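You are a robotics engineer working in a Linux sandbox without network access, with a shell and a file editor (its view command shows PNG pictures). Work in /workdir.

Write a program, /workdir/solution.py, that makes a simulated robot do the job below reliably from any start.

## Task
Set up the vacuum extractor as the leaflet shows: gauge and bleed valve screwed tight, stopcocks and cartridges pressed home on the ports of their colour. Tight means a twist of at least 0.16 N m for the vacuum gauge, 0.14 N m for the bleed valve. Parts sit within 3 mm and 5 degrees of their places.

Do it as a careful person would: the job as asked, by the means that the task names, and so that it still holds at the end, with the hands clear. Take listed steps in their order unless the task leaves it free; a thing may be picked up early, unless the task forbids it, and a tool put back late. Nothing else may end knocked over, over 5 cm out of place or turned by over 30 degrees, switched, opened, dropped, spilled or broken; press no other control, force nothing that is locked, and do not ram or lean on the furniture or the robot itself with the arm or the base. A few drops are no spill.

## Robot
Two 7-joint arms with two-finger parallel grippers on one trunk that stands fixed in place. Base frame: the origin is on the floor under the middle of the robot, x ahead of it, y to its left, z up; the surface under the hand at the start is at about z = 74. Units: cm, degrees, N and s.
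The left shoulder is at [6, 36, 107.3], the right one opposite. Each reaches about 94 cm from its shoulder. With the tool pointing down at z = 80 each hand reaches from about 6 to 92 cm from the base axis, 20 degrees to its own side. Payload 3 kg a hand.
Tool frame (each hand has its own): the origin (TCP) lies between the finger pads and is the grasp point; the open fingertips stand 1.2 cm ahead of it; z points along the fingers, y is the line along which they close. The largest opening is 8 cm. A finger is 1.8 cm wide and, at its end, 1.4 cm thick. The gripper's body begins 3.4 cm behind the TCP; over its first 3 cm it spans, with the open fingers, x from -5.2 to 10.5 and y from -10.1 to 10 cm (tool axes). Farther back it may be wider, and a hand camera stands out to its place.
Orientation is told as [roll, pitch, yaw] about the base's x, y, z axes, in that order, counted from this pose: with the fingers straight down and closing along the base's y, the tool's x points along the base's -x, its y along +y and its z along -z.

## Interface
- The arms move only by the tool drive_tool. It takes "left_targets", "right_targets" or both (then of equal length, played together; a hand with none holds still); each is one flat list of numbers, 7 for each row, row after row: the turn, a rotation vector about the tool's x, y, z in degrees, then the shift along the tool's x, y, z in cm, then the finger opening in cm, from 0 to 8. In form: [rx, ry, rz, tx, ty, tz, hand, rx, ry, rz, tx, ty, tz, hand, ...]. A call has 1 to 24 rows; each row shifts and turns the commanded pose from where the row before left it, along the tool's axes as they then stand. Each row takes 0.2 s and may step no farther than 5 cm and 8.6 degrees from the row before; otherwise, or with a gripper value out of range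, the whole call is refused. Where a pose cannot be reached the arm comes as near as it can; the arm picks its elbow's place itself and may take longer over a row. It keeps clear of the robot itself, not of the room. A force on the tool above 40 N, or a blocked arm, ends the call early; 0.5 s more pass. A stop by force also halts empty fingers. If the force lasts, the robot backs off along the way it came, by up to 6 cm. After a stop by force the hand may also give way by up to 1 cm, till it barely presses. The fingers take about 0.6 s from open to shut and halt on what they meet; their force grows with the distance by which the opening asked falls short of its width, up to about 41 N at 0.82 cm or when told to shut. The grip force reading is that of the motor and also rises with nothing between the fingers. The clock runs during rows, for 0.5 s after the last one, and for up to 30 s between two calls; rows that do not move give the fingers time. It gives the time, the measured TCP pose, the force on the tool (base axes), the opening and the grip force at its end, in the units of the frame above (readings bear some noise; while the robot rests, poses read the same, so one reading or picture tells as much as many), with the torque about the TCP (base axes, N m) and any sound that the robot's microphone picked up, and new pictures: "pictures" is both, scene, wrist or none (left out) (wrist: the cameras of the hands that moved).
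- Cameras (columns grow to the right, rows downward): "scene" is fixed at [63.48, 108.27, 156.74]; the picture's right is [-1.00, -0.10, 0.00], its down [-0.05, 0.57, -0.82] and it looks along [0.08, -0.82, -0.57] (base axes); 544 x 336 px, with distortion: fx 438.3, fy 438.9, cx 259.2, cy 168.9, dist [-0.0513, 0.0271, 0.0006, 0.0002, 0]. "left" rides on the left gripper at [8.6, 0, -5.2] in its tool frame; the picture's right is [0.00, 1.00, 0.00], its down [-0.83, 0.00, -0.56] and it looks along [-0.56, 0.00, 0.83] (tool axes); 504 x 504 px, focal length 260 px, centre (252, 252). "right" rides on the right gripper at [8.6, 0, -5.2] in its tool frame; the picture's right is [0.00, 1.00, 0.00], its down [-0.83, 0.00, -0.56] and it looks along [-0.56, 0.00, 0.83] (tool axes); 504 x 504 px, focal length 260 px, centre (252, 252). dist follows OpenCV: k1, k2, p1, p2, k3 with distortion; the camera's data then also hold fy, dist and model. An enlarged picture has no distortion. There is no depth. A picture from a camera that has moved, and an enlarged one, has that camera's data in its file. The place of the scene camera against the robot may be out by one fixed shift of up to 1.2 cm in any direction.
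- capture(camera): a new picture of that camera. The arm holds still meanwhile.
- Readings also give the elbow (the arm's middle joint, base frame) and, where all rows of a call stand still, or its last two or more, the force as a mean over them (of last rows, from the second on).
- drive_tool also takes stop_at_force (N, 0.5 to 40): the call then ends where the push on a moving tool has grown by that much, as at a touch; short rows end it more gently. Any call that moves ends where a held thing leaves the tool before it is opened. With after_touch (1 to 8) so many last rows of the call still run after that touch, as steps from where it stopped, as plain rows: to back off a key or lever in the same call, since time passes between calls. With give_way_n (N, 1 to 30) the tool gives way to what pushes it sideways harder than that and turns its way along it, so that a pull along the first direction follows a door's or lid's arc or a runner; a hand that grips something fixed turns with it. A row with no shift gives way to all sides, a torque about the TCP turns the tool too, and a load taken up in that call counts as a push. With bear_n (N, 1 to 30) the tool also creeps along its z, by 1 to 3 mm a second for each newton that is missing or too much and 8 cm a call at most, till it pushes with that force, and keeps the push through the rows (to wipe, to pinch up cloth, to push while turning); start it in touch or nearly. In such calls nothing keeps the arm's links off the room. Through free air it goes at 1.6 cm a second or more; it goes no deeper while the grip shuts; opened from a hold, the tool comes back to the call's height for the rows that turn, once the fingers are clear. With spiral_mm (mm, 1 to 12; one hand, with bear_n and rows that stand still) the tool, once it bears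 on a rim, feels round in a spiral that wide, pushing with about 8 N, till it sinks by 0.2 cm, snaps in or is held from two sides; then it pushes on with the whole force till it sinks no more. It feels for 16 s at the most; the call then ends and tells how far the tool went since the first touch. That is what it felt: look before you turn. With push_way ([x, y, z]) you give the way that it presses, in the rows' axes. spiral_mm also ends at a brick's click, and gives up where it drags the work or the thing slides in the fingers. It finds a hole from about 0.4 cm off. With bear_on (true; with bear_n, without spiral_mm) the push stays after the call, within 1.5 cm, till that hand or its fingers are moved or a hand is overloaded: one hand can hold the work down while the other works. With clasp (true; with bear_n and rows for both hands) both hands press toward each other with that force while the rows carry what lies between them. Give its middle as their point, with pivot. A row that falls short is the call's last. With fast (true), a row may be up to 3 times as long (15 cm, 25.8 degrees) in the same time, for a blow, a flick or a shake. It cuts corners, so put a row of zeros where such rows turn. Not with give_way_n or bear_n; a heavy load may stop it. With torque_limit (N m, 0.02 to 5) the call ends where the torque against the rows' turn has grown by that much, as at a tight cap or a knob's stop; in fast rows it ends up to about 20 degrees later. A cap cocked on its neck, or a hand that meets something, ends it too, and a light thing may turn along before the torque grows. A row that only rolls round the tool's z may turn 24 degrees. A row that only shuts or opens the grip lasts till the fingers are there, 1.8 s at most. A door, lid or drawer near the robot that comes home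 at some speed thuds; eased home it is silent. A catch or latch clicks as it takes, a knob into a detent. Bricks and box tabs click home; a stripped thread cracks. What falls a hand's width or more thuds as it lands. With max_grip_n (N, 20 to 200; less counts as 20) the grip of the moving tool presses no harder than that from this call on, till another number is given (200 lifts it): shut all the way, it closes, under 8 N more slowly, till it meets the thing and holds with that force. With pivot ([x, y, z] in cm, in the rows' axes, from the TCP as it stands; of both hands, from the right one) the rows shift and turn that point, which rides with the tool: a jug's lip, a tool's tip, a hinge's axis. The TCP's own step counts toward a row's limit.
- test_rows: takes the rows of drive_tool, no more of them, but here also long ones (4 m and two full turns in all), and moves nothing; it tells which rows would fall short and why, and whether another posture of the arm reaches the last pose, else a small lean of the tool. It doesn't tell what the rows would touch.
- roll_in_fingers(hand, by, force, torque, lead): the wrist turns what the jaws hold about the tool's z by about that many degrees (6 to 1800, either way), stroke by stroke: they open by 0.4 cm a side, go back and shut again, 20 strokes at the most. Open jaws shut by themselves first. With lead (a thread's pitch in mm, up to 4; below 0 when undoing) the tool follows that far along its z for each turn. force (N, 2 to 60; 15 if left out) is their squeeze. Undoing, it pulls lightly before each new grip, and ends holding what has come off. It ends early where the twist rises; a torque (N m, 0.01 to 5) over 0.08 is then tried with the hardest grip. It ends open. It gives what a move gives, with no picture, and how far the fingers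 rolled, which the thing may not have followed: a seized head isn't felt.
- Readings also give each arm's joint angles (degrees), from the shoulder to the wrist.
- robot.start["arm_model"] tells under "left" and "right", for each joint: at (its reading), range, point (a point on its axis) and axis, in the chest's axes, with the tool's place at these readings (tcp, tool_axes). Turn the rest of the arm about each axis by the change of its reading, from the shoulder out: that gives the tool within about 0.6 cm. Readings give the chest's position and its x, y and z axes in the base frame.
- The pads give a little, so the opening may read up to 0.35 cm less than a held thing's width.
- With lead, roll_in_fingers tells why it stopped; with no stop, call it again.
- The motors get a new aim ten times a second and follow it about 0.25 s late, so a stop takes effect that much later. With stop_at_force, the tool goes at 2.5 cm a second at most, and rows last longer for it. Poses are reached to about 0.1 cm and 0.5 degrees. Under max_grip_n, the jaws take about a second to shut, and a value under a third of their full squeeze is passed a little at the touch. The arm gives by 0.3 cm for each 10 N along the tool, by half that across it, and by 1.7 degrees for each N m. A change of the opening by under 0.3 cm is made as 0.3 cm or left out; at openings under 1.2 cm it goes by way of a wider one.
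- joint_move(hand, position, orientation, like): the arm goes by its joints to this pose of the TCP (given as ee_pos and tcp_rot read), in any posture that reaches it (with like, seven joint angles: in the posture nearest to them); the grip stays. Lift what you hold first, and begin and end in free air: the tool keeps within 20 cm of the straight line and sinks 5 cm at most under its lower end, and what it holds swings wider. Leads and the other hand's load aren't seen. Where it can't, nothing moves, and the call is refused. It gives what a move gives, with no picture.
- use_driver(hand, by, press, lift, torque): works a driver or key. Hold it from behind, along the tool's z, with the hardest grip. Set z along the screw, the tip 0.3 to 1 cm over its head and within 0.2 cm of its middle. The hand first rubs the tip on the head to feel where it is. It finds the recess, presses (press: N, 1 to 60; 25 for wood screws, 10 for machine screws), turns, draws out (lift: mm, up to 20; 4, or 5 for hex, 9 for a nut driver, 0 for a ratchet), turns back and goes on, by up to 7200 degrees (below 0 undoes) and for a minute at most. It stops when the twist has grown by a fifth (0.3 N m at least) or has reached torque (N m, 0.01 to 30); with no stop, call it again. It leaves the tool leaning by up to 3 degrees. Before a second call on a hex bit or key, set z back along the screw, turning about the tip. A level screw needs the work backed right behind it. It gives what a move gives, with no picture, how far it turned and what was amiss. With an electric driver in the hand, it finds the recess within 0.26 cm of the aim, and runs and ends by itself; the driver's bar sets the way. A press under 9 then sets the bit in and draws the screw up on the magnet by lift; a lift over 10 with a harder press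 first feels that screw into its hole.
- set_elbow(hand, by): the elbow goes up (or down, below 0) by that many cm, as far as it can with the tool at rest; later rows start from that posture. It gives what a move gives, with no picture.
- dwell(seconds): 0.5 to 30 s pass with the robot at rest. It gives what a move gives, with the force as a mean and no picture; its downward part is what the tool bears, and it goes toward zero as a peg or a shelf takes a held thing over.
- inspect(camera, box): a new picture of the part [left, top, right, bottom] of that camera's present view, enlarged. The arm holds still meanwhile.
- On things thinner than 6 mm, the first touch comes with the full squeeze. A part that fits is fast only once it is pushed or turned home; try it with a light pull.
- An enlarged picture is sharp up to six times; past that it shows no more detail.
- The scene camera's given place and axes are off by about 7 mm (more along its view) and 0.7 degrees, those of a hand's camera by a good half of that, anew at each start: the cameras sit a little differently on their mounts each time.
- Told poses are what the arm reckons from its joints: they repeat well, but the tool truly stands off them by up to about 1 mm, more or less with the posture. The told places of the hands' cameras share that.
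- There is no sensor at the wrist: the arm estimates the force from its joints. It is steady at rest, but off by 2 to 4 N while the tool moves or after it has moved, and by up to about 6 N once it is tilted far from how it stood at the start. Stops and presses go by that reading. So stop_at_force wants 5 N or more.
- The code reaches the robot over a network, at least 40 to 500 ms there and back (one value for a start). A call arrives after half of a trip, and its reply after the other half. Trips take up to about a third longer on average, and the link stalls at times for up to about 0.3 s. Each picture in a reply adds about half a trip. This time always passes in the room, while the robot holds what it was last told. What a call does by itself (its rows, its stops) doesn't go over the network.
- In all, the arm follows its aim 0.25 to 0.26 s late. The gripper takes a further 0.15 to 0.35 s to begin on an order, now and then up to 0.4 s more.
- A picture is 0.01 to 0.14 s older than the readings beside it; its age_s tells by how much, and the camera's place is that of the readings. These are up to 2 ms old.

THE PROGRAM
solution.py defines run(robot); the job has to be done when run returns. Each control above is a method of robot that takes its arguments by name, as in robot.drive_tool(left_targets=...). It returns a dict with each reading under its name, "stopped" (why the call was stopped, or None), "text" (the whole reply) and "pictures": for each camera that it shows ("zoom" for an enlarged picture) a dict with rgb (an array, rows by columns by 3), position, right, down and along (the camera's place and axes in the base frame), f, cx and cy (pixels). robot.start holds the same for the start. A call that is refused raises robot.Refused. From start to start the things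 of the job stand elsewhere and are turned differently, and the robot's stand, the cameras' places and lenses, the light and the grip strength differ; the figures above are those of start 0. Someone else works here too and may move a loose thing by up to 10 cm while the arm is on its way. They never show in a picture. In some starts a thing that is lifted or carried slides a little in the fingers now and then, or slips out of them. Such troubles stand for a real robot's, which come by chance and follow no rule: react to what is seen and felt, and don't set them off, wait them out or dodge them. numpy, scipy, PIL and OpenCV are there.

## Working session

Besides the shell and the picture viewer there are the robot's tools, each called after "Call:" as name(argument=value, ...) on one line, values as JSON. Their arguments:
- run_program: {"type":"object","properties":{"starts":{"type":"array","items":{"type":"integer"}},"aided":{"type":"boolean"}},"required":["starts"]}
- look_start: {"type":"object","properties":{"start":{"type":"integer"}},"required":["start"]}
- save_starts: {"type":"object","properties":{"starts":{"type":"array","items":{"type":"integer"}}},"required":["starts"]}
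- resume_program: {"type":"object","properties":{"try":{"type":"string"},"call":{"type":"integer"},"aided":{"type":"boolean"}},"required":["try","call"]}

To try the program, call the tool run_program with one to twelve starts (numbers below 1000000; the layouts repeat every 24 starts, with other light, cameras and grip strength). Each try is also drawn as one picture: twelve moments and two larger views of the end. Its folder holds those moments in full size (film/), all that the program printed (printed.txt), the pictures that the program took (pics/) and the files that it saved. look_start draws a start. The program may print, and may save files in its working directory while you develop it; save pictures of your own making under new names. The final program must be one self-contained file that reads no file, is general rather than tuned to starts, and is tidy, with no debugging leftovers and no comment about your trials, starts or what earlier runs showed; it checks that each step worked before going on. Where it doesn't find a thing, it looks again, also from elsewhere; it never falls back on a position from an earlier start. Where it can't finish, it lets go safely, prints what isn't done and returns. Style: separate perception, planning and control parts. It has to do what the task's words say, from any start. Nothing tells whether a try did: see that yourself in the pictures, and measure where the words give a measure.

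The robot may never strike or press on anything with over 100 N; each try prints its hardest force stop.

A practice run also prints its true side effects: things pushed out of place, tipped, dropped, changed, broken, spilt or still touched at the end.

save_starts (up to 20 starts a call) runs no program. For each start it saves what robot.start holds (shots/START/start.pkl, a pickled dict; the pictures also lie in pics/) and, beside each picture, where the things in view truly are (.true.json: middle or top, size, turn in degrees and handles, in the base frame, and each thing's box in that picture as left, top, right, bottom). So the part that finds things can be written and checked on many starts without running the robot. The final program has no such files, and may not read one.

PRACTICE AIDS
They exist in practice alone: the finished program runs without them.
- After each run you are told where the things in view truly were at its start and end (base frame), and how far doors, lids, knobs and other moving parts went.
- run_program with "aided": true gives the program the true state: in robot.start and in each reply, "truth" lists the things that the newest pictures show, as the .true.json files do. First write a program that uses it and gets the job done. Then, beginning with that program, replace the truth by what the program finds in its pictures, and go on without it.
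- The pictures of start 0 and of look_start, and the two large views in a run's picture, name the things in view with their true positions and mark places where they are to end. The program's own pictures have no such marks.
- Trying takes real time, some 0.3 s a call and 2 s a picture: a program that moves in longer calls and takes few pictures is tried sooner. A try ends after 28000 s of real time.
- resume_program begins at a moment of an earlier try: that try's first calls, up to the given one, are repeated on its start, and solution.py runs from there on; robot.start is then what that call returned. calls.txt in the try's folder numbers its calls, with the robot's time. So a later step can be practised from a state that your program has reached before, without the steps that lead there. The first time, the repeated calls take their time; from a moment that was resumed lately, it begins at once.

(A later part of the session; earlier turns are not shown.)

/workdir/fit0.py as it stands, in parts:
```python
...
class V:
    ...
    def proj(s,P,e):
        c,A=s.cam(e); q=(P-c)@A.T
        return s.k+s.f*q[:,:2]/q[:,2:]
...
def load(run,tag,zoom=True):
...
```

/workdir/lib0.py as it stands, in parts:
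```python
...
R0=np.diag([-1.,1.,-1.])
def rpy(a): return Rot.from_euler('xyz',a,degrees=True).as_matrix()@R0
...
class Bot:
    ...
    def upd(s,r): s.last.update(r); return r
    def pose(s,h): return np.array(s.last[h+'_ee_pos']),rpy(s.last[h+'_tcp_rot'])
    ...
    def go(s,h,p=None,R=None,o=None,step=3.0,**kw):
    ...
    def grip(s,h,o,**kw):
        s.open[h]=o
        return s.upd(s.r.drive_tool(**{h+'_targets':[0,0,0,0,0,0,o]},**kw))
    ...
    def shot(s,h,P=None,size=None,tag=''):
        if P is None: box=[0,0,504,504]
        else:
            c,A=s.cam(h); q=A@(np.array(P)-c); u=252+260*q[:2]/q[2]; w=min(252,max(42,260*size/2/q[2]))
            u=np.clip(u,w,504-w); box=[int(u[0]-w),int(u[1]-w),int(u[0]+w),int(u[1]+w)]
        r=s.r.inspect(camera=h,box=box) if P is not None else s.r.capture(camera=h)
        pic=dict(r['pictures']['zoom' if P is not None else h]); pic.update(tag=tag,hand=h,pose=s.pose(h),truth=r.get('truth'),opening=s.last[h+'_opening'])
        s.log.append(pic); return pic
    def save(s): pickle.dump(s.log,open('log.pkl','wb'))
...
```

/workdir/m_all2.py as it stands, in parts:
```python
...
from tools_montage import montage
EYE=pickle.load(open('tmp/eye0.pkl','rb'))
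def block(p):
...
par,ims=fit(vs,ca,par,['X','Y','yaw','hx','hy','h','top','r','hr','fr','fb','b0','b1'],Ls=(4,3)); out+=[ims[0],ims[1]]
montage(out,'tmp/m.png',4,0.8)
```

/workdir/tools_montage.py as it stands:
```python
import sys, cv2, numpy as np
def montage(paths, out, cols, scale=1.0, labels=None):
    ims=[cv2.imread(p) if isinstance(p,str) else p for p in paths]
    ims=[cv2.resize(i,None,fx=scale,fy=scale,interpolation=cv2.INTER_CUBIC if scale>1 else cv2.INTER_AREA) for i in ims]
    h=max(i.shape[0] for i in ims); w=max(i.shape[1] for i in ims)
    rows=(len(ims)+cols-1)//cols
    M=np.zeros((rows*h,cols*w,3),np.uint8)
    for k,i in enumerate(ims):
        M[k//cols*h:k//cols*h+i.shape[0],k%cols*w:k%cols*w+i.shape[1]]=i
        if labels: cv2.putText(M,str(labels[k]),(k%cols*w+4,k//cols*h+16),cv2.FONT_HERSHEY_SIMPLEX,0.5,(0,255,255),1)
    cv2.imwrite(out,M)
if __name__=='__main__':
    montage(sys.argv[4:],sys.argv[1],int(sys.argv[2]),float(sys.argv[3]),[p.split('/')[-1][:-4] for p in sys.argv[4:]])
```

Call:
run_program(starts=[0])

```text
start 0: the program ran to its end; ended at 50 s after 52 calls; force stops 0; side effects: none; picture: runs/007_start0/film.png
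truly, at the start (base frame, cm): extractor tank middle [70.6, 3.4, 79.8], turned -91.0 degrees; collection rack middle [58.7, 30.0, 79.0], turned -90.0 degrees; collection tube middle [85.8, 34.3, 79.3], turned -120.0 degrees; collection tube middle [83.5, 30.4, 79.3], turned -120.0 degrees; collection tube middle [81.2, 26.5, 79.3], turned -120.0 degrees; collection tube middle [79.0, 22.6, 79.3], turned -120.0 degrees; extractor lid middle [63.3, -29.2, 76.6], turned -83.0 degrees; vacuum gauge middle [68.9, 35.7, 76.5], turned -78.0 degrees; bleed valve middle [70.2, 29.9, 76.4], turned -78.0 degrees; red stopcock middle [74.2, -26.9, 76.3], turned -90.0 degrees; yellow stopcock middle [74.2, -17.9, 76.3], turned -90.0 degrees; green stopcock middle [74.2, -31.4, 76.3], turned -90.0 degrees; blue stopcock middle [74.2, -22.4, 76.3], turned -90.0 degrees; red extraction cartridge middle [83.2, -18.5, 78.2], turned -80.0 degrees; yellow extraction cartridge middle [84.8, -27.3, 78.2], turned -80.0 degrees; green extraction cartridge middle [82.4, -14.1, 78.2], turned -80.0 degrees
truly, at the end (base frame, cm): extractor tank middle [70.6, 3.4, 79.8], turned -91.0 degrees; collection rack middle [58.7, 30.0, 79.0], turned -90.0 degrees; collection tube middle [85.8, 34.3, 79.3], turned -120.0 degrees; collection tube middle [83.5, 30.4, 79.3], turned -120.0 degrees; collection tube middle [81.2, 26.5, 79.3], turned -120.0 degrees; collection tube middle [79.0, 22.6, 79.3], turned -120.0 degrees; extractor lid middle [63.3, -29.2, 76.6], turned -83.0 degrees; vacuum gauge middle [68.9, 35.7, 76.5], turned -78.0 degrees; bleed valve middle [70.2, 29.9, 76.4], turned -78.0 degrees; red stopcock middle [74.2, -26.9, 76.3], turned -90.0 degrees; yellow stopcock middle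 [74.2, -17.9, 76.3], turned -90.0 degrees; green stopcock middle [74.2, -31.4, 76.3], turned -90.0 degrees; blue stopcock middle [74.2, -22.4, 76.3], turned -90.0 degrees; red extraction cartridge middle [83.2, -18.5, 78.2], turned -80.0 degrees; yellow extraction cartridge middle [84.8, -27.3, 78.2], turned -80.0 degrees; green extraction cartridge middle [82.4, -14.1, 78.2], turned -80.0 degrees
06 0.1 None
(0, 0, 0, 0, 0.03, 0, 2) t 35.5 [71.99, 10.07, 100.09] [0.2, 0.0, -90.0] F [-0.4, -0.3, -0.2] T [0.19, -0.05, -0.16] o 2.06 0.1 None
(0, 0, 0, 0, 0.03, 0, 2) t 36.3 [72.09, 10.08, 100.06] [0.2, 0.0, -90.0] F [-0.6, -0.2, -0.4] T [0.22, -0.11, 0.0] o 2.06 0.2 None
(0, 0, 0, 0, 0.03, 0, 2) t 37.1 [72.1, 10.07, 100.07] [0.2, 0.0, -90.0] F [-0.8, -0.3, -0.2] T [0.21, -0.13, 0.02] o 2.06 0.0 None
(0, 0, 0, 0, -0.03, 0, 2) t 37.9 [72.1, 10.08, 100.07] [0.2, 0.0, -90.0] F [-0.8, -0.3, -0.6] T [0.21, -0.15, 0.0] o 2.06 0.0 None
(0, 0, 0, 0, -0.03, 0, 2) t 38.7 [72.1, 10.08, 100.07] [0.2, 0.0, -90.0] F [-0.7, -0.2, -0.5] T [0.2, -0.11, 0.01] o 2.06 0.1 None
(0, 0, 0, 0, -0.03, 0, 2) t 39.5 [71.99, 10.06, 100.08] [0.2, 0.0, -90.0] F [-0.9, -0.1, -0.3] T [0.19, -0.1, -0.02] o 2.06 0.1 None
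(0, 0, 0, 0, -0.03, 0, 2) t 40.3 [71.99, 10.07, 100.08] [0.2, 0.0, -90.0] F [-0.8, -0.1, -0.2] T [0.2, -0.13, -0.03] o 2.06 0.0 None
(0.15, 0, 0, 0, 0, 0, 2) t 41.1 [71.99, 10.07, 100.08] [0.2, 0.0, -90.0] F [-0.8, -0.3, -0.4] T [0.24, -0.1, -0.02] o 2.06 0.0 None
(0.15, 0, 0, 0, 0, 0, 2) t 41.9 [71.98, 10.08, 100.07] [-0.3, 0.0, -90.0] F [-1.7, 0.0, -0.9] T [0.07, -0.27, 0.01] o 2.06 0.0 None
(0.15, 0, 0, 0, 0, 0, 2) t 42.7 [72.0, 10.07, 100.08] [-0.3, 0.0, -90.0] F [-1.5, -0.2, -1.1] T [0.11, -0.24, -0.01] o 2.06 0.1 None
(-0.15, 0, 0, 0, 0, 0, 2) t 43.5 [72.0, 10.07, 100.08] [-0.3, 0.0, -90.0] F [-1.5, 0.2, -0.6] T [0.06, -0.24, -0.01] o 2.06 0.1 None
(-0.15, 0, 0, 0, 0, 0, 2) t 44.3 [72.0, 10.07, 100.08] [-0.3, 0.0, -90.0] F [-1.3, -0.1, -0.8] T [0.1, -0.24, -0.01] o 2.06 0.1 None
(-0.15, 0, 0, 0, 0, 0, 2) t 45.1 [72.01, 10.06, 100.09] [0.3, 0.0, -89.9] F [-1.0, 0.4, -1.1] T [0.15, -0.17, -0.03] o 2.06 0.1 None
(0, 0, 0, 0, 0, 0.5, 2) t 45.9 [72.0, 10.06, 99.5] [0.2, 0.0, -90.0] F [0.2, 0.5, 0.7] T [0.28, -0.06, -0.12] o 2.06 0.0 None
(0, 0, 0, 0, 0, 0.5, 2) t 46.7 [71.99, 10.05, 99.04] [0.2, 0.0, -90.0] F [-0.2, 0.4, 1.1] T [0.22, -0.1, -0.07] o 2.06 0.1 None
(0, 0, 0, 0, 0, 0.5, 2) t 47.5 [72.01, 10.06, 98.52] [0.2, 0.0, -90.0] F [1.7, 0.1, 0.4] T [0.0, 0.19, -0.14] o 2.06 0.0 None
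(0, 0, 0, 0, 0, -0.5, 2) t 48.3 [71.97, 10.06, 99.02] [0.2, 0.0, -90.0] F [0.4, 0.7, -2.3] T [0.03, 0.07, -0.14] o 2.06 0.0 None
(0, 0, 0, 0, 0, -0.5, 2) t 49.1 [72.02, 10.07, 99.56] [0.2, 0.0, -90.0] F [-0.8, 0.8, -1.5] T [0.07, -0.14, -0.19] o 2.06 0.0 None
(0, 0, 0, 0, 0, -0.5, 2) t 49.9 [72.03, 10.0, 100.01] [0.2, 0.0, -90.0] F [-0.5, 1.1, -0.7] T [0.24, -0.1, -0.1] o 2.06 0.0 None
```

```bash
cd /workdir; d=$(ls -d runs/* | tail -1); cut -c1-110 $d/printed.txt | head -14; cat > m_hand.py <<E
from fit0 import *
from tools_montage import montage
L=pickle.load(open('$d/log.pkl','rb')); EYE=pickle.load(open('tmp/eye0.pkl','rb')); e=np.array([EYE[f'r{i}'] for i in range(6)])
ims=[]
for i in (0,2,6,1,3,5):
    v=V(L[i]); Q=np.array([62,8,104.]); size=30 if i%2==0 else 13
    px=size/560; z0=24 if i%2==0 else 9
    X,Z=np.meshgrid((np.arange(-280,280)+.5)*px,z0-(np.arange(500)+.5)*px)
    P=Q+X.reshape(-1,1)*[1,0,0]+Z.reshape(-1,1)*[0,0,1]; uv=v.proj(P,e).astype(np.float32).reshape(500,560,2)
    im=cv2.convertScaleAbs(cv2.remap(v.rgb[...,::-1],uv[...,0],uv[...,1],cv2.INTER_CUBIC),alpha=1.2)
    st=2 if size>20 else 1
    for z in np.arange(-2,24,st):
        y=int((z0-z)/px); cv2.putText(im,'%d'%z,(2,y+4),0,0.4,(0,0,255),1)
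        for x in np.arange(-14,15,st): cv2.circle(im,(int(280+x/px),y),1,(0,0,255) if x else (255,0,0),-1)
    ims.append(im); print(v.c)
montage(ims,'tmp/m.png',3)
E
python3 m_hand.py
```

```text
 t 3.8 [61.99, 8.02, 103.92] [0.0, 0.0, 0.0] F [-0.3, 1.8, 0.1] T [0.06, 0.07, -0.18] o 8.0 0.1 None
 t 7.0 [61.97, -26.95, 112.15] [0.3, -55.8, 89.8] F [-2.2, -1.4, 0.2] T [0.14, -0.37, 0.02] o 8.0 0.1 None
 t 11.1 [61.97, 7.99, 104.01] [0.0, 0.2, -90.0] F [-0.6, -0.1, -0.9] T [0.16, -0.1, -0.25] o 8.0 0.0 None
 t 13.7 [62.09, 8.02, 104.06] [0.1, -0.3, -89.9] F [-0.7, -0.8, -0.8] T [0.19, -0.15, -0.27] o 2.06 0.1 None
 t 17.8 [62.03, 7.92, 103.95] [0.0, -0.1, 180.0] F [-0.8, 0.0, 0.1] T [0.32, -0.09, -0.18] o 2.06 0.0 None
 t 24.2 [71.97, 10.06, 100.1] [0.2, 0.0, -89.7] F [-1.4, -0.6, 0.4] T [0.24, -0.31, -0.22] o 2.06 0.1 None
(0, 0, 0, 0, 0, 0, 2) t 25.1 [71.96, 10.05, 100.07] [0.2, 0.0, -90.0] F [-0.5, -0.6, 0.0] T [0.31, -0.01, -0.2
(0, 0, 0, 0, 0, 0, 2) t 25.9 [71.96, 10.05, 100.07] [0.2, 0.0, -90.0] F [-0.5, -0.6, 0.2] T [0.31, 0.0, -0.23]
(0, 0, 0, 0.03, 0, 0, 2) t 26.7 [71.96, 10.05, 100.07] [0.2, 0.0, -90.0] F [-0.4, -0.4, -0.1] T [0.28, 0.01, -
(0, 0, 0, 0.03, 0, 0, 2) t 27.5 [71.96, 10.05, 100.07] [0.2, 0.0, -90.0] F [-0.2, -0.4, -0.1] T [0.28, 0.02, -
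(0, 0, 0, 0.03, 0, 0, 2) t 28.3 [71.99, 10.16, 100.07] [0.2, 0.0, -90.0] F [-0.7, -0.9, 0.1] T [0.3, 0.02, -0.
(0, 0, 0, 0.03, 0, 0, 2) t 29.1 [71.99, 10.15, 100.08] [0.2, 0.0, -90.0] F [-0.7, -0.8, 0.1] T [0.31, 0.01, -0
(0, 0, 0, 0.03, 0, 0, 2) t 29.9 [71.98, 10.15, 100.08] [0.2, 0.0, -90.0] F [-0.8, -1.1, 0.2] T [0.3, 0.0, -0.1
(0, 0, 0, -0.03, 0, 0, 2) t 30.7 [71.99, 10.15, 100.08] [0.2, 0.0, -90.0] F [-0.8, -1.0, 0.1] T [0.29, 0.01, -
[ 61.97 -36.09 107.91]
[ 62.   -36.1  107.87]
[ 61.98 -36.09 107.88]
[ 61.95 -36.1  107.89]
[ 61.99 -36.09 107.88]
[ 61.99 -36.1  107.87]
```

View /workdir/tmp/m.png

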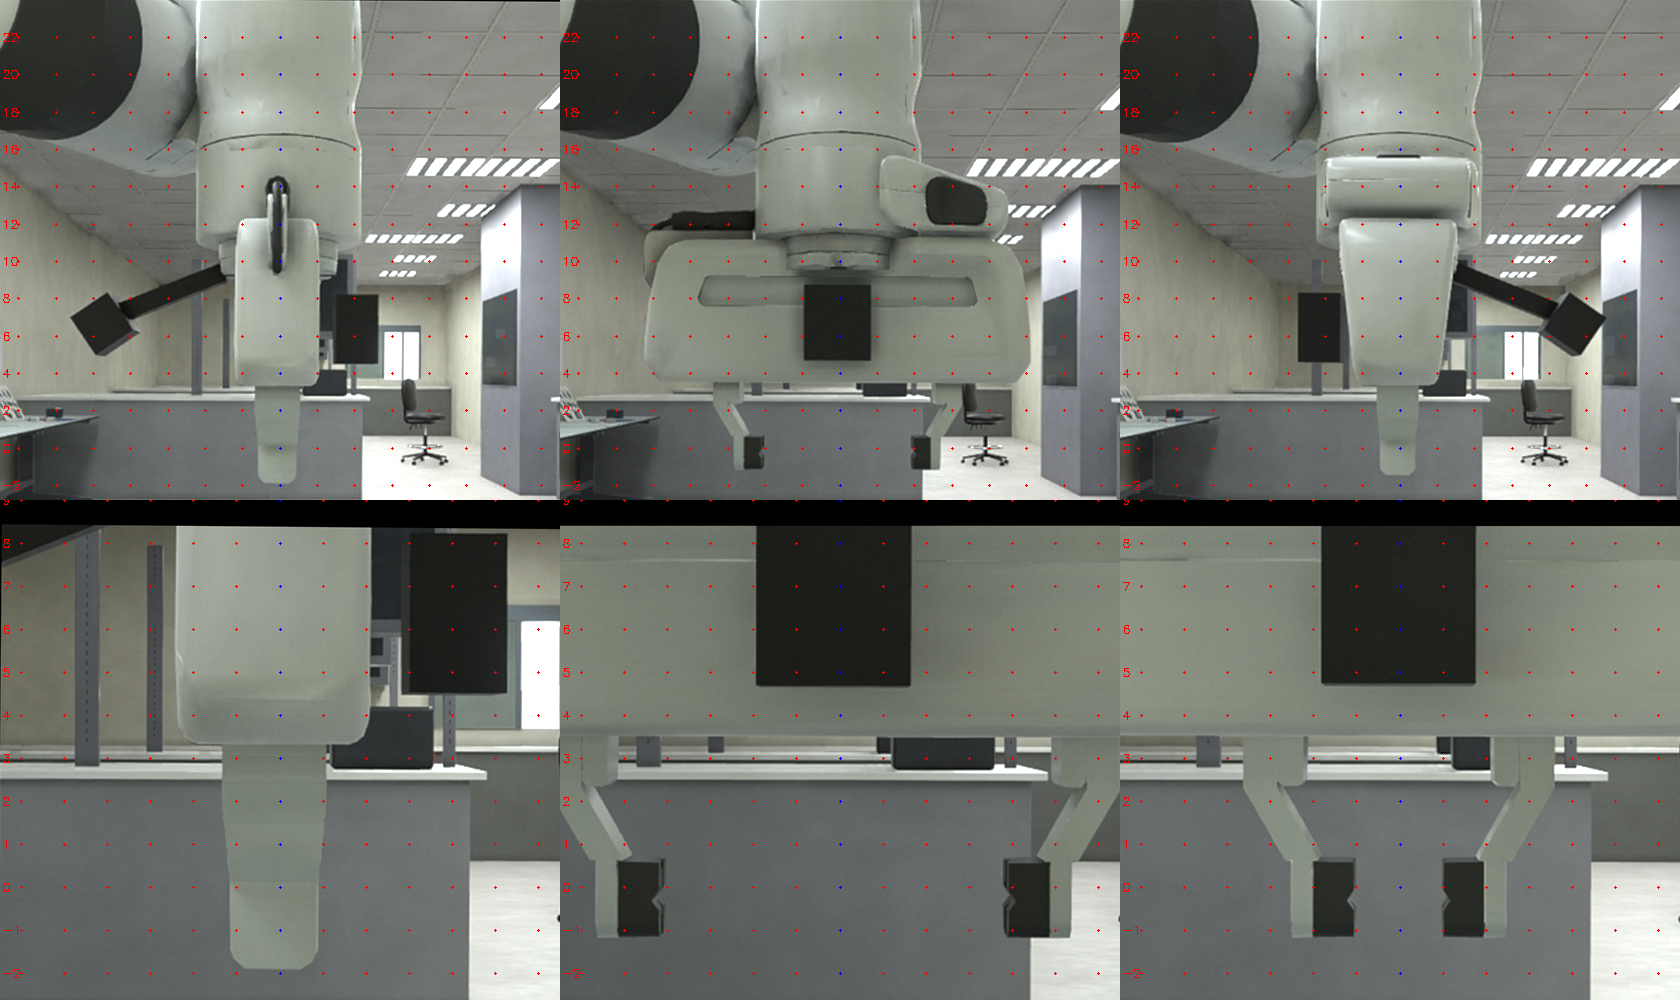

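```bash
cd /workdir
cat > body.py <<'E'
def run(robot):
    b=Bot(robot); h='left'
    cmd=list(b.pose(h)); rng=np.random.default_rng(0)
    def send(ways,**k):
        rows=[]
        for p,R in ways:
            rows+=list(np.degrees(Rot.from_matrix(cmd[1].T@R).as_rotvec()))+list(cmd[1].T@(p-cmd[0]))+[8]; cmd[:]=p,R
        b.upd(robot.drive_tool(left_targets=[float(x) for x in rows],**k))
        p,R=b.pose(h); return np.r_[p-cmd[0],np.degrees(Rot.from_matrix(R@cmd[1].T).as_rotvec())].round(2)
    def path(p,R,n):
        r=Rot.from_matrix(cmd[1].T@R).as_rotvec()
        return [(cmd[0]+(p-cmd[0])*k/n,cmd[1]@Rot.from_rotvec(r*k/n).as_matrix()) for k in range(1,n+1)]
    send(path(np.array([72,8,100.]),rpy([0,0,-90]),14))
    for i in range(5):
        p=np.array([72,8,100.])+rng.uniform(-4,4,3); R=rpy([0,0,-90+rng.uniform(-15,15)])
        print('move',send(path(p,R,6)))
        print('  still',send([(p,R)]*3))
        print('  .3 single',send([(p-[0,0,.3],R)]))
        print('  1 single',send([(p-[0,0,1.3],R)]))
        print('  1 in 5',send(path(p-[0,0,2.3],R,5)))
        print('  1 in 5 saf',send(path(p-[0,0,3.3],R,5),stop_at_force=8))
        print('  yaw 1.5',send([(cmd[0],rpy([0,0,1.5])@R0@R)]))
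        print('  back',send([(cmd[0],R)]))
E
cat lib0.py body.py > solution.py
```

```text
(no output)
```

Call:
run_program(starts=[0], aided=true)

```text
start 0: the program ran to its end; ended at 51 s after 41 calls; force stops 0; side effects: none; picture: runs/008_start0/film.png
truly, at the start (base frame, cm): extractor tank middle [70.6, 3.4, 79.8], turned -91.0 degrees; collection rack middle [58.7, 30.0, 79.0], turned -90.0 degrees; collection tube middle [85.8, 34.3, 79.3], turned -120.0 degrees; collection tube middle [83.5, 30.4, 79.3], turned -120.0 degrees; collection tube middle [81.2, 26.5, 79.3], turned -120.0 degrees; collection tube middle [79.0, 22.6, 79.3], turned -120.0 degrees; extractor lid middle [63.3, -29.2, 76.6], turned -83.0 degrees; vacuum gauge middle [68.9, 35.7, 76.5], turned -78.0 degrees; bleed valve middle [70.2, 29.9, 76.4], turned -78.0 degrees; red stopcock middle [74.2, -26.9, 76.3], turned -90.0 degrees; yellow stopcock middle [74.2, -17.9, 76.3], turned -90.0 degrees; green stopcock middle [74.2, -31.4, 76.3], turned -90.0 degrees; blue stopcock middle [74.2, -22.4, 76.3], turned -90.0 degrees; red extraction cartridge middle [83.2, -18.5, 78.2], turned -80.0 degrees; yellow extraction cartridge middle [84.8, -27.3, 78.2], turned -80.0 degrees; green extraction cartridge middle [82.4, -14.1, 78.2], turned -80.0 degrees
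truly, at the end (base frame, cm): extractor tank middle [70.6, 3.4, 79.8], turned -91.0 degrees; collection rack middle [58.7, 30.0, 79.0], turned -90.0 degrees; collection tube middle [85.8, 34.3, 79.3], turned -120.0 degrees; collection tube middle [83.5, 30.4, 79.3], turned -120.0 degrees; collection tube middle [81.2, 26.5, 79.3], turned -120.0 degrees; collection tube middle [79.0, 22.6, 79.3], turned -120.0 degrees; extractor lid middle [63.3, -29.2, 76.6], turned -83.0 degrees; vacuum gauge middle [68.9, 35.7, 76.5], turned -78.0 degrees; bleed valve middle [70.2, 29.9, 76.4], turned -78.0 degrees; red stopcock middle [74.2, -26.9, 76.3], turned -90.0 degrees; yellow stopcock middle [74.2, -17.9, 76.3], turned -90.0 degrees; green stopcock middle [74.2, -31.4, 76.3], turned -90.0 degrees; blue stopcock middle [74.2, -22.4, 76.3], turned -90.0 degrees; red extraction cartridge middle [83.2, -18.5, 78.2], turned -80.0 degrees; yellow extraction cartridge middle [84.8, -27.3, 78.2], turned -80.0 degrees; green extraction cartridge middle [82.4, -14.1, 78.2], turned -80.0 degrees
move [-0.03  0.02  0.06  0.17  0.26 -0.3 ]
  still [-0.03  0.03  0.07  0.17  0.27 -0.2 ]
  .3 single [-0.02  0.02  0.    0.17  0.27 -0.2 ]
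  1 single [-0.02  0.02  0.03  0.17  0.27 -0.2 ]
  1 in 5 [-0.01 -0.01  0.04  0.17  0.27 -0.2 ]
  1 in 5 saf [-0.03  0.02  0.07  0.17  0.27 -0.2 ]
  yaw 1.5 [-0.01  0.03  0.07  0.19 -0.05 -0.3 ]
  back [ 0.    0.03  0.07  0.19 -0.05  0.1 ]
move [-0.03 -0.    0.07 -0.08 -0.21 -0.08]
  still [-0.05  0.04  0.06  0.02 -0.2  -0.18]
  .3 single [-0.03  0.02  0.03  0.02 -0.2  -0.18]
  1 single [-0.05  0.04  0.06  0.02 -0.2  -0.18]
  1 in 5 [-0.03 -0.    0.01  0.02 -0.2  -0.18]
  1 in 5 saf [-0.01 -0.01  0.01  0.02 -0.2  -0.18]
  yaw 1.5 [-0.01 -0.01  0.01  0.03 -0.2  -0.28]
  back [-0.01 -0.02  0.03  0.02 -0.2  -0.18]
move [-0.02 -0.    0.06  0.    0.    0.02]
  still [-0.02  0.01  0.05  0.    0.    0.12]
  .3 single [-0.03 -0.    0.    0.    0.    0.12]
  1 single [-0.01 -0.01  0.09  0.    0.    0.12]
  1 in 5 [-0.02 -0.02  0.01  0.    0.    0.12]
  1 in 5 saf [-0.06 -0.   -0.02  0.    0.    0.12]
  yaw 1.5 [-0.05 -0.   -0.01  0.    0.    0.02]
  back [-0.06 -0.01  0.01  0.    0.    0.02]
move [-0.08  0.12  0.01  0.05  0.3  -0.17]
  still [-0.09  0.08  0.04  0.03  0.2  -0.17]
  .3 single [-0.03  0.06  0.1   0.03  0.2  -0.17]
  1 single [-0.05  0.07  0.13  0.03  0.2  -0.17]
  1 in 5 [-0.05  0.05  0.    0.03  0.2  -0.17]
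  1 in 5 saf [-0.04  0.02  0.1   0.03  0.2  -0.17]
  yaw 1.5 [-0.04  0.03  0.07  0.03  0.2  -0.17]
  back [-0.04  0.01  0.09  0.03  0.2  -0.07]
move [-0.03  0.08  0.07  0.01  0.2   0.02]
  still [-0.03  0.07  0.05  0.01  0.2  -0.08]
  .3 single [-0.02  0.07  0.09  0.01  0.2  -0.08]
  1 single [-0.04  0.06  0.08  0.01  0.2  -0.08]
  1 in 5 [-0.01  0.04  0.11  0.01  0.2  -0.08]
  1 in 5 saf [ 0.    0.06  0.04  0.01  0.2  -0.08]
  yaw 1.5 [ 0.    0.06  0.05  0.    0.2  -0.18]
  back [0.   0.06 0.07 0.01 0.2  0.02]
```

```bash
cd /workdir; d=$(ls -d runs/* | tail -1); head -12 $d/printed.txt
```

```text
move [-0.03  0.02  0.06  0.17  0.26 -0.3 ]
  still [-0.03  0.03  0.07  0.17  0.27 -0.2 ]
  .3 single [-0.02  0.02  0.    0.17  0.27 -0.2 ]
  1 single [-0.02  0.02  0.03  0.17  0.27 -0.2 ]
  1 in 5 [-0.01 -0.01  0.04  0.17  0.27 -0.2 ]
  1 in 5 saf [-0.03  0.02  0.07  0.17  0.27 -0.2 ]
  yaw 1.5 [-0.01  0.03  0.07  0.19 -0.05 -0.3 ]
  back [ 0.    0.03  0.07  0.19 -0.05  0.1 ]
move [-0.03 -0.    0.07 -0.08 -0.21 -0.08]
  still [-0.05  0.04  0.06  0.02 -0.2  -0.18]
  .3 single [-0.03  0.02  0.03  0.02 -0.2  -0.18]
  1 single [-0.05  0.04  0.06  0.02 -0.2  -0.18]
```

```bash
cd /workdir; cat > truth.py <<'E'
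import json,pickle,numpy as np
def things(s):
    T={}
    for c in ['scene','left','right']:
        for t in json.load(open(f'/workdir/shots/{s}/pics/000_{c}.true.json'))['things']:
            T.setdefault(t['name'],{})[tuple(t['centre'])]=t
    return {k:list(v.values()) for k,v in T.items()}
def at(t,x,y=0):
    a=np.radians(t['yaw']); return np.array(t['centre'][:2])+x*np.array([np.cos(a),np.sin(a)])+y*np.array([-np.sin(a),np.cos(a)])
def layout(s):
    T=things(s); g=lambda n:T[n][0]
    P=lambda p,t:(float(p[0]),float(p[1]),t['yaw'])
    tb=T['collection tube']
    return dict(tank=P(at(g('extractor tank'),0),g('extractor tank')),rack=P(at(g('collection rack'),0),g('collection rack')),lid=P(at(g('extractor lid'),0),g('extractor lid')),
      tubes=P(np.mean([at(t,0) for t in tb],0),tb[0]),fittings=P(at(g('vacuum gauge'),3),g('vacuum gauge')),
      stopcocks=P(np.mean([at(g(c+' stopcock'),0,.4) for c in('red','green','blue','yellow')],0),g('red stopcock')),
      cartridges=P((at(g('green extraction cartridge'),0)+at(g('yellow extraction cartridge'),0))/2,g('red extraction cartridge')))
E
python3 - <<'E'
from truth import *
for s in range(24):
    T=things(s); d=pickle.load(open(f'shots/{s}/start.pkl','rb'))
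    L=np.array(d['arm_model']['left']['point'][0][:2])+d['chest position'][:2];R=np.array(d['arm_model']['right']['point'][0][:2])+d['chest position'][:2]
    n=np.linalg.norm; t=T['extractor tank'][0]
    order=lambda k:''.join(c[0] for c in sorted([c for c in('red','yellow','green','blue') if c+k in T],key=lambda c:-T[c+k][0]['centre'][1]))
    print(s,d['chest position'],'L->tank',[round(n(at(t,x)-L)) for x in(-10.4,-6.6,0,6.6,10.4)],'R->tank',[round(n(at(t,x)-R)) for x in(-10.4,-6.6,0,6.6,10.4)],
     'tubes %.1f'%max(n(at(u,0)-L) for u in T['collection tube']),'cart %.1f'%max(n(at(T[k][0],0)-R) for k in T if 'cart' in k),order(' stopcock'),order(' extraction cartridge'), [k for k in d['pictures'] if 'dist' in d['pictures'][k]], d['pictures']['left']['f'])
E
```

```text
0 [-0.01, 0.01, 107.29] L->tank [68, 70, 72, 75, 77] R->tank [82, 79, 76, 72, 71] tubes 79.8 cart 79.5 ybrg gry ['scene'] 260.1
1 [-0.01, -0.01, 107.31] L->tank [77, 77, 78, 80, 81] R->tank [92, 89, 85, 81, 79] tubes 82.6 cart 79.7 ybrg gry ['scene'] 260.1
2 [0.01, -0.02, 107.3] L->tank [77, 77, 77, 77, 77] R->tank [90, 87, 81, 76, 73] tubes 78.0 cart 82.2 ybrg gry ['scene'] 260.1
3 [-0.0, -0.01, 107.3] L->tank [66, 69, 75, 80, 83] R->tank [82, 81, 81, 81, 82] tubes 79.1 cart 78.0 ybrg gry ['scene'] 260.1
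4 [-0.01, 0.01, 107.28] L->tank [73, 75, 79, 84, 87] R->tank [85, 84, 82, 81, 81] tubes 78.1 cart 79.9 ybrg gry ['scene'] 260.1
5 [0.01, 0.0, 107.29] L->tank [68, 71, 76, 82, 85] R->tank [82, 82, 81, 81, 81] tubes 77.0 cart 83.6 ybrg gry ['scene'] 260.1
6 [0.02, -0.01, 107.32] L->tank [75, 75, 76, 77, 78] R->tank [90, 87, 82, 78, 75] tubes 80.3 cart 85.5 ybrg gry ['scene'] 260.1
7 [-0.0, -0.01, 107.3] L->tank [63, 66, 71, 76, 79] R->tank [79, 78, 76, 76, 75] tubes 81.1 cart 79.2 ybrg gry ['scene'] 260.1
8 [-0.0, 0.01, 107.3] L->tank [72, 74, 78, 83, 86] R->tank [83, 82, 80, 79, 79] tubes 79.1 cart 79.7 ybrg gry ['scene'] 260.1
9 [-0.0, -0.0, 107.31] L->tank [73, 72, 71, 71, 71] R->tank [89, 85, 79, 74, 70] tubes 77.4 cart 77.9 ybrg gry ['scene'] 260.1
10 [-0.01, 0.0, 107.29] L->tank [72, 74, 78, 82, 85] R->tank [87, 85, 84, 82, 82] tubes 79.6 cart 81.0 ybrg gry ['scene'] 260.1
11 [-0.0, -0.01, 107.32] L->tank [73, 76, 80, 84, 87] R->tank [87, 86, 84, 83, 83] tubes 75.2 cart 83.0 ybrg gry ['scene'] 260.1
12 [0.01, -0.01, 107.29] L->tank [75, 75, 77, 78, 79] R->tank [92, 89, 85, 81, 79] tubes 82.5 cart 78.8 ybrg gry ['scene'] 260.1
13 [0.0, 0.0, 107.3] L->tank [72, 74, 78, 83, 85] R->tank [83, 82, 81, 79, 79] tubes 81.1 cart 83.5 ybrg gry ['scene'] 260.1
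14 [0.01, -0.01, 107.29] L->tank [79, 79, 79, 80, 81] R->tank [89, 86, 82, 77, 74] tubes 81.5 cart 76.7 ybrg gry ['scene'] 260.1
15 [0.0, -0.0, 107.3] L->tank [71, 71, 72, 73, 74] R->tank [85, 82, 77, 72, 69] tubes 79.3 cart 87.3 ybrg gry ['scene'] 260.1
16 [0.0, 0.01, 107.32] L->tank [69, 70, 72, 75, 77] R->tank [87, 85, 81, 78, 76] tubes 79.4 cart 85.6 ybrg gry ['scene'] 260.1
17 [0.02, -0.0, 107.29] L->tank [75, 75, 75, 76, 77] R->tank [89, 86, 80, 75, 73] tubes 76.2 cart 77.8 ybrg gry ['scene'] 260.1
18 [-0.01, 0.0, 107.29] L->tank [71, 74, 78, 83, 86] R->tank [83, 82, 81, 80, 80] tubes 79.6 cart 84.2 ybrg gry ['scene'] 260.1
19 [0.0, 0.0, 107.3] L->tank [68, 70, 73, 76, 78] R->tank [83, 80, 77, 74, 73] tubes 75.4 cart 79.9 ybrg gry ['scene'] 260.1
20 [0.01, 0.01, 107.3] L->tank [80, 79, 78, 77, 77] R->tank [93, 90, 84, 78, 75] tubes 81.9 cart 75.6 ybrg gry ['scene'] 260.1
21 [-0.02, -0.0, 107.3] L->tank [66, 68, 70, 74, 76] R->tank [85, 83, 79, 76, 74] tubes 83.2 cart 86.8 ybrg gry ['scene'] 260.1
22 [-0.01, -0.01, 107.3] L->tank [69, 72, 76, 81, 84] R->tank [83, 82, 81, 80, 80] tubes 78.6 cart 84.3 ybrg gry ['scene'] 260.1
23 [0.01, -0.01, 107.3] L->tank [72, 75, 80, 85, 88] R->tank [85, 84, 84, 84, 84] tubes 79.1 cart 85.6 ybrg gry ['scene'] 260.1
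```

```bash
cd /workdir
cat > body.py <<'E'
def run(robot):
    b=Bot(robot)
    b.go('right',[52,-42,108],rpy([0,0,0]))
    b.go('left',[71,20,109],rpy([0,15,0])); b.upd(robot.dwell(seconds=0.5)); b.shot('left',tag='left')
    b.go('left',[52,42,108],rpy([0,0,0]))
    b.go('right',[71,-18,109],rpy([0,15,0])); b.upd(robot.dwell(seconds=0.5)); b.shot('right',tag='right')
    b.save()
E
cat lib0.py body.py > solution.py
```

```text
(no output)
```

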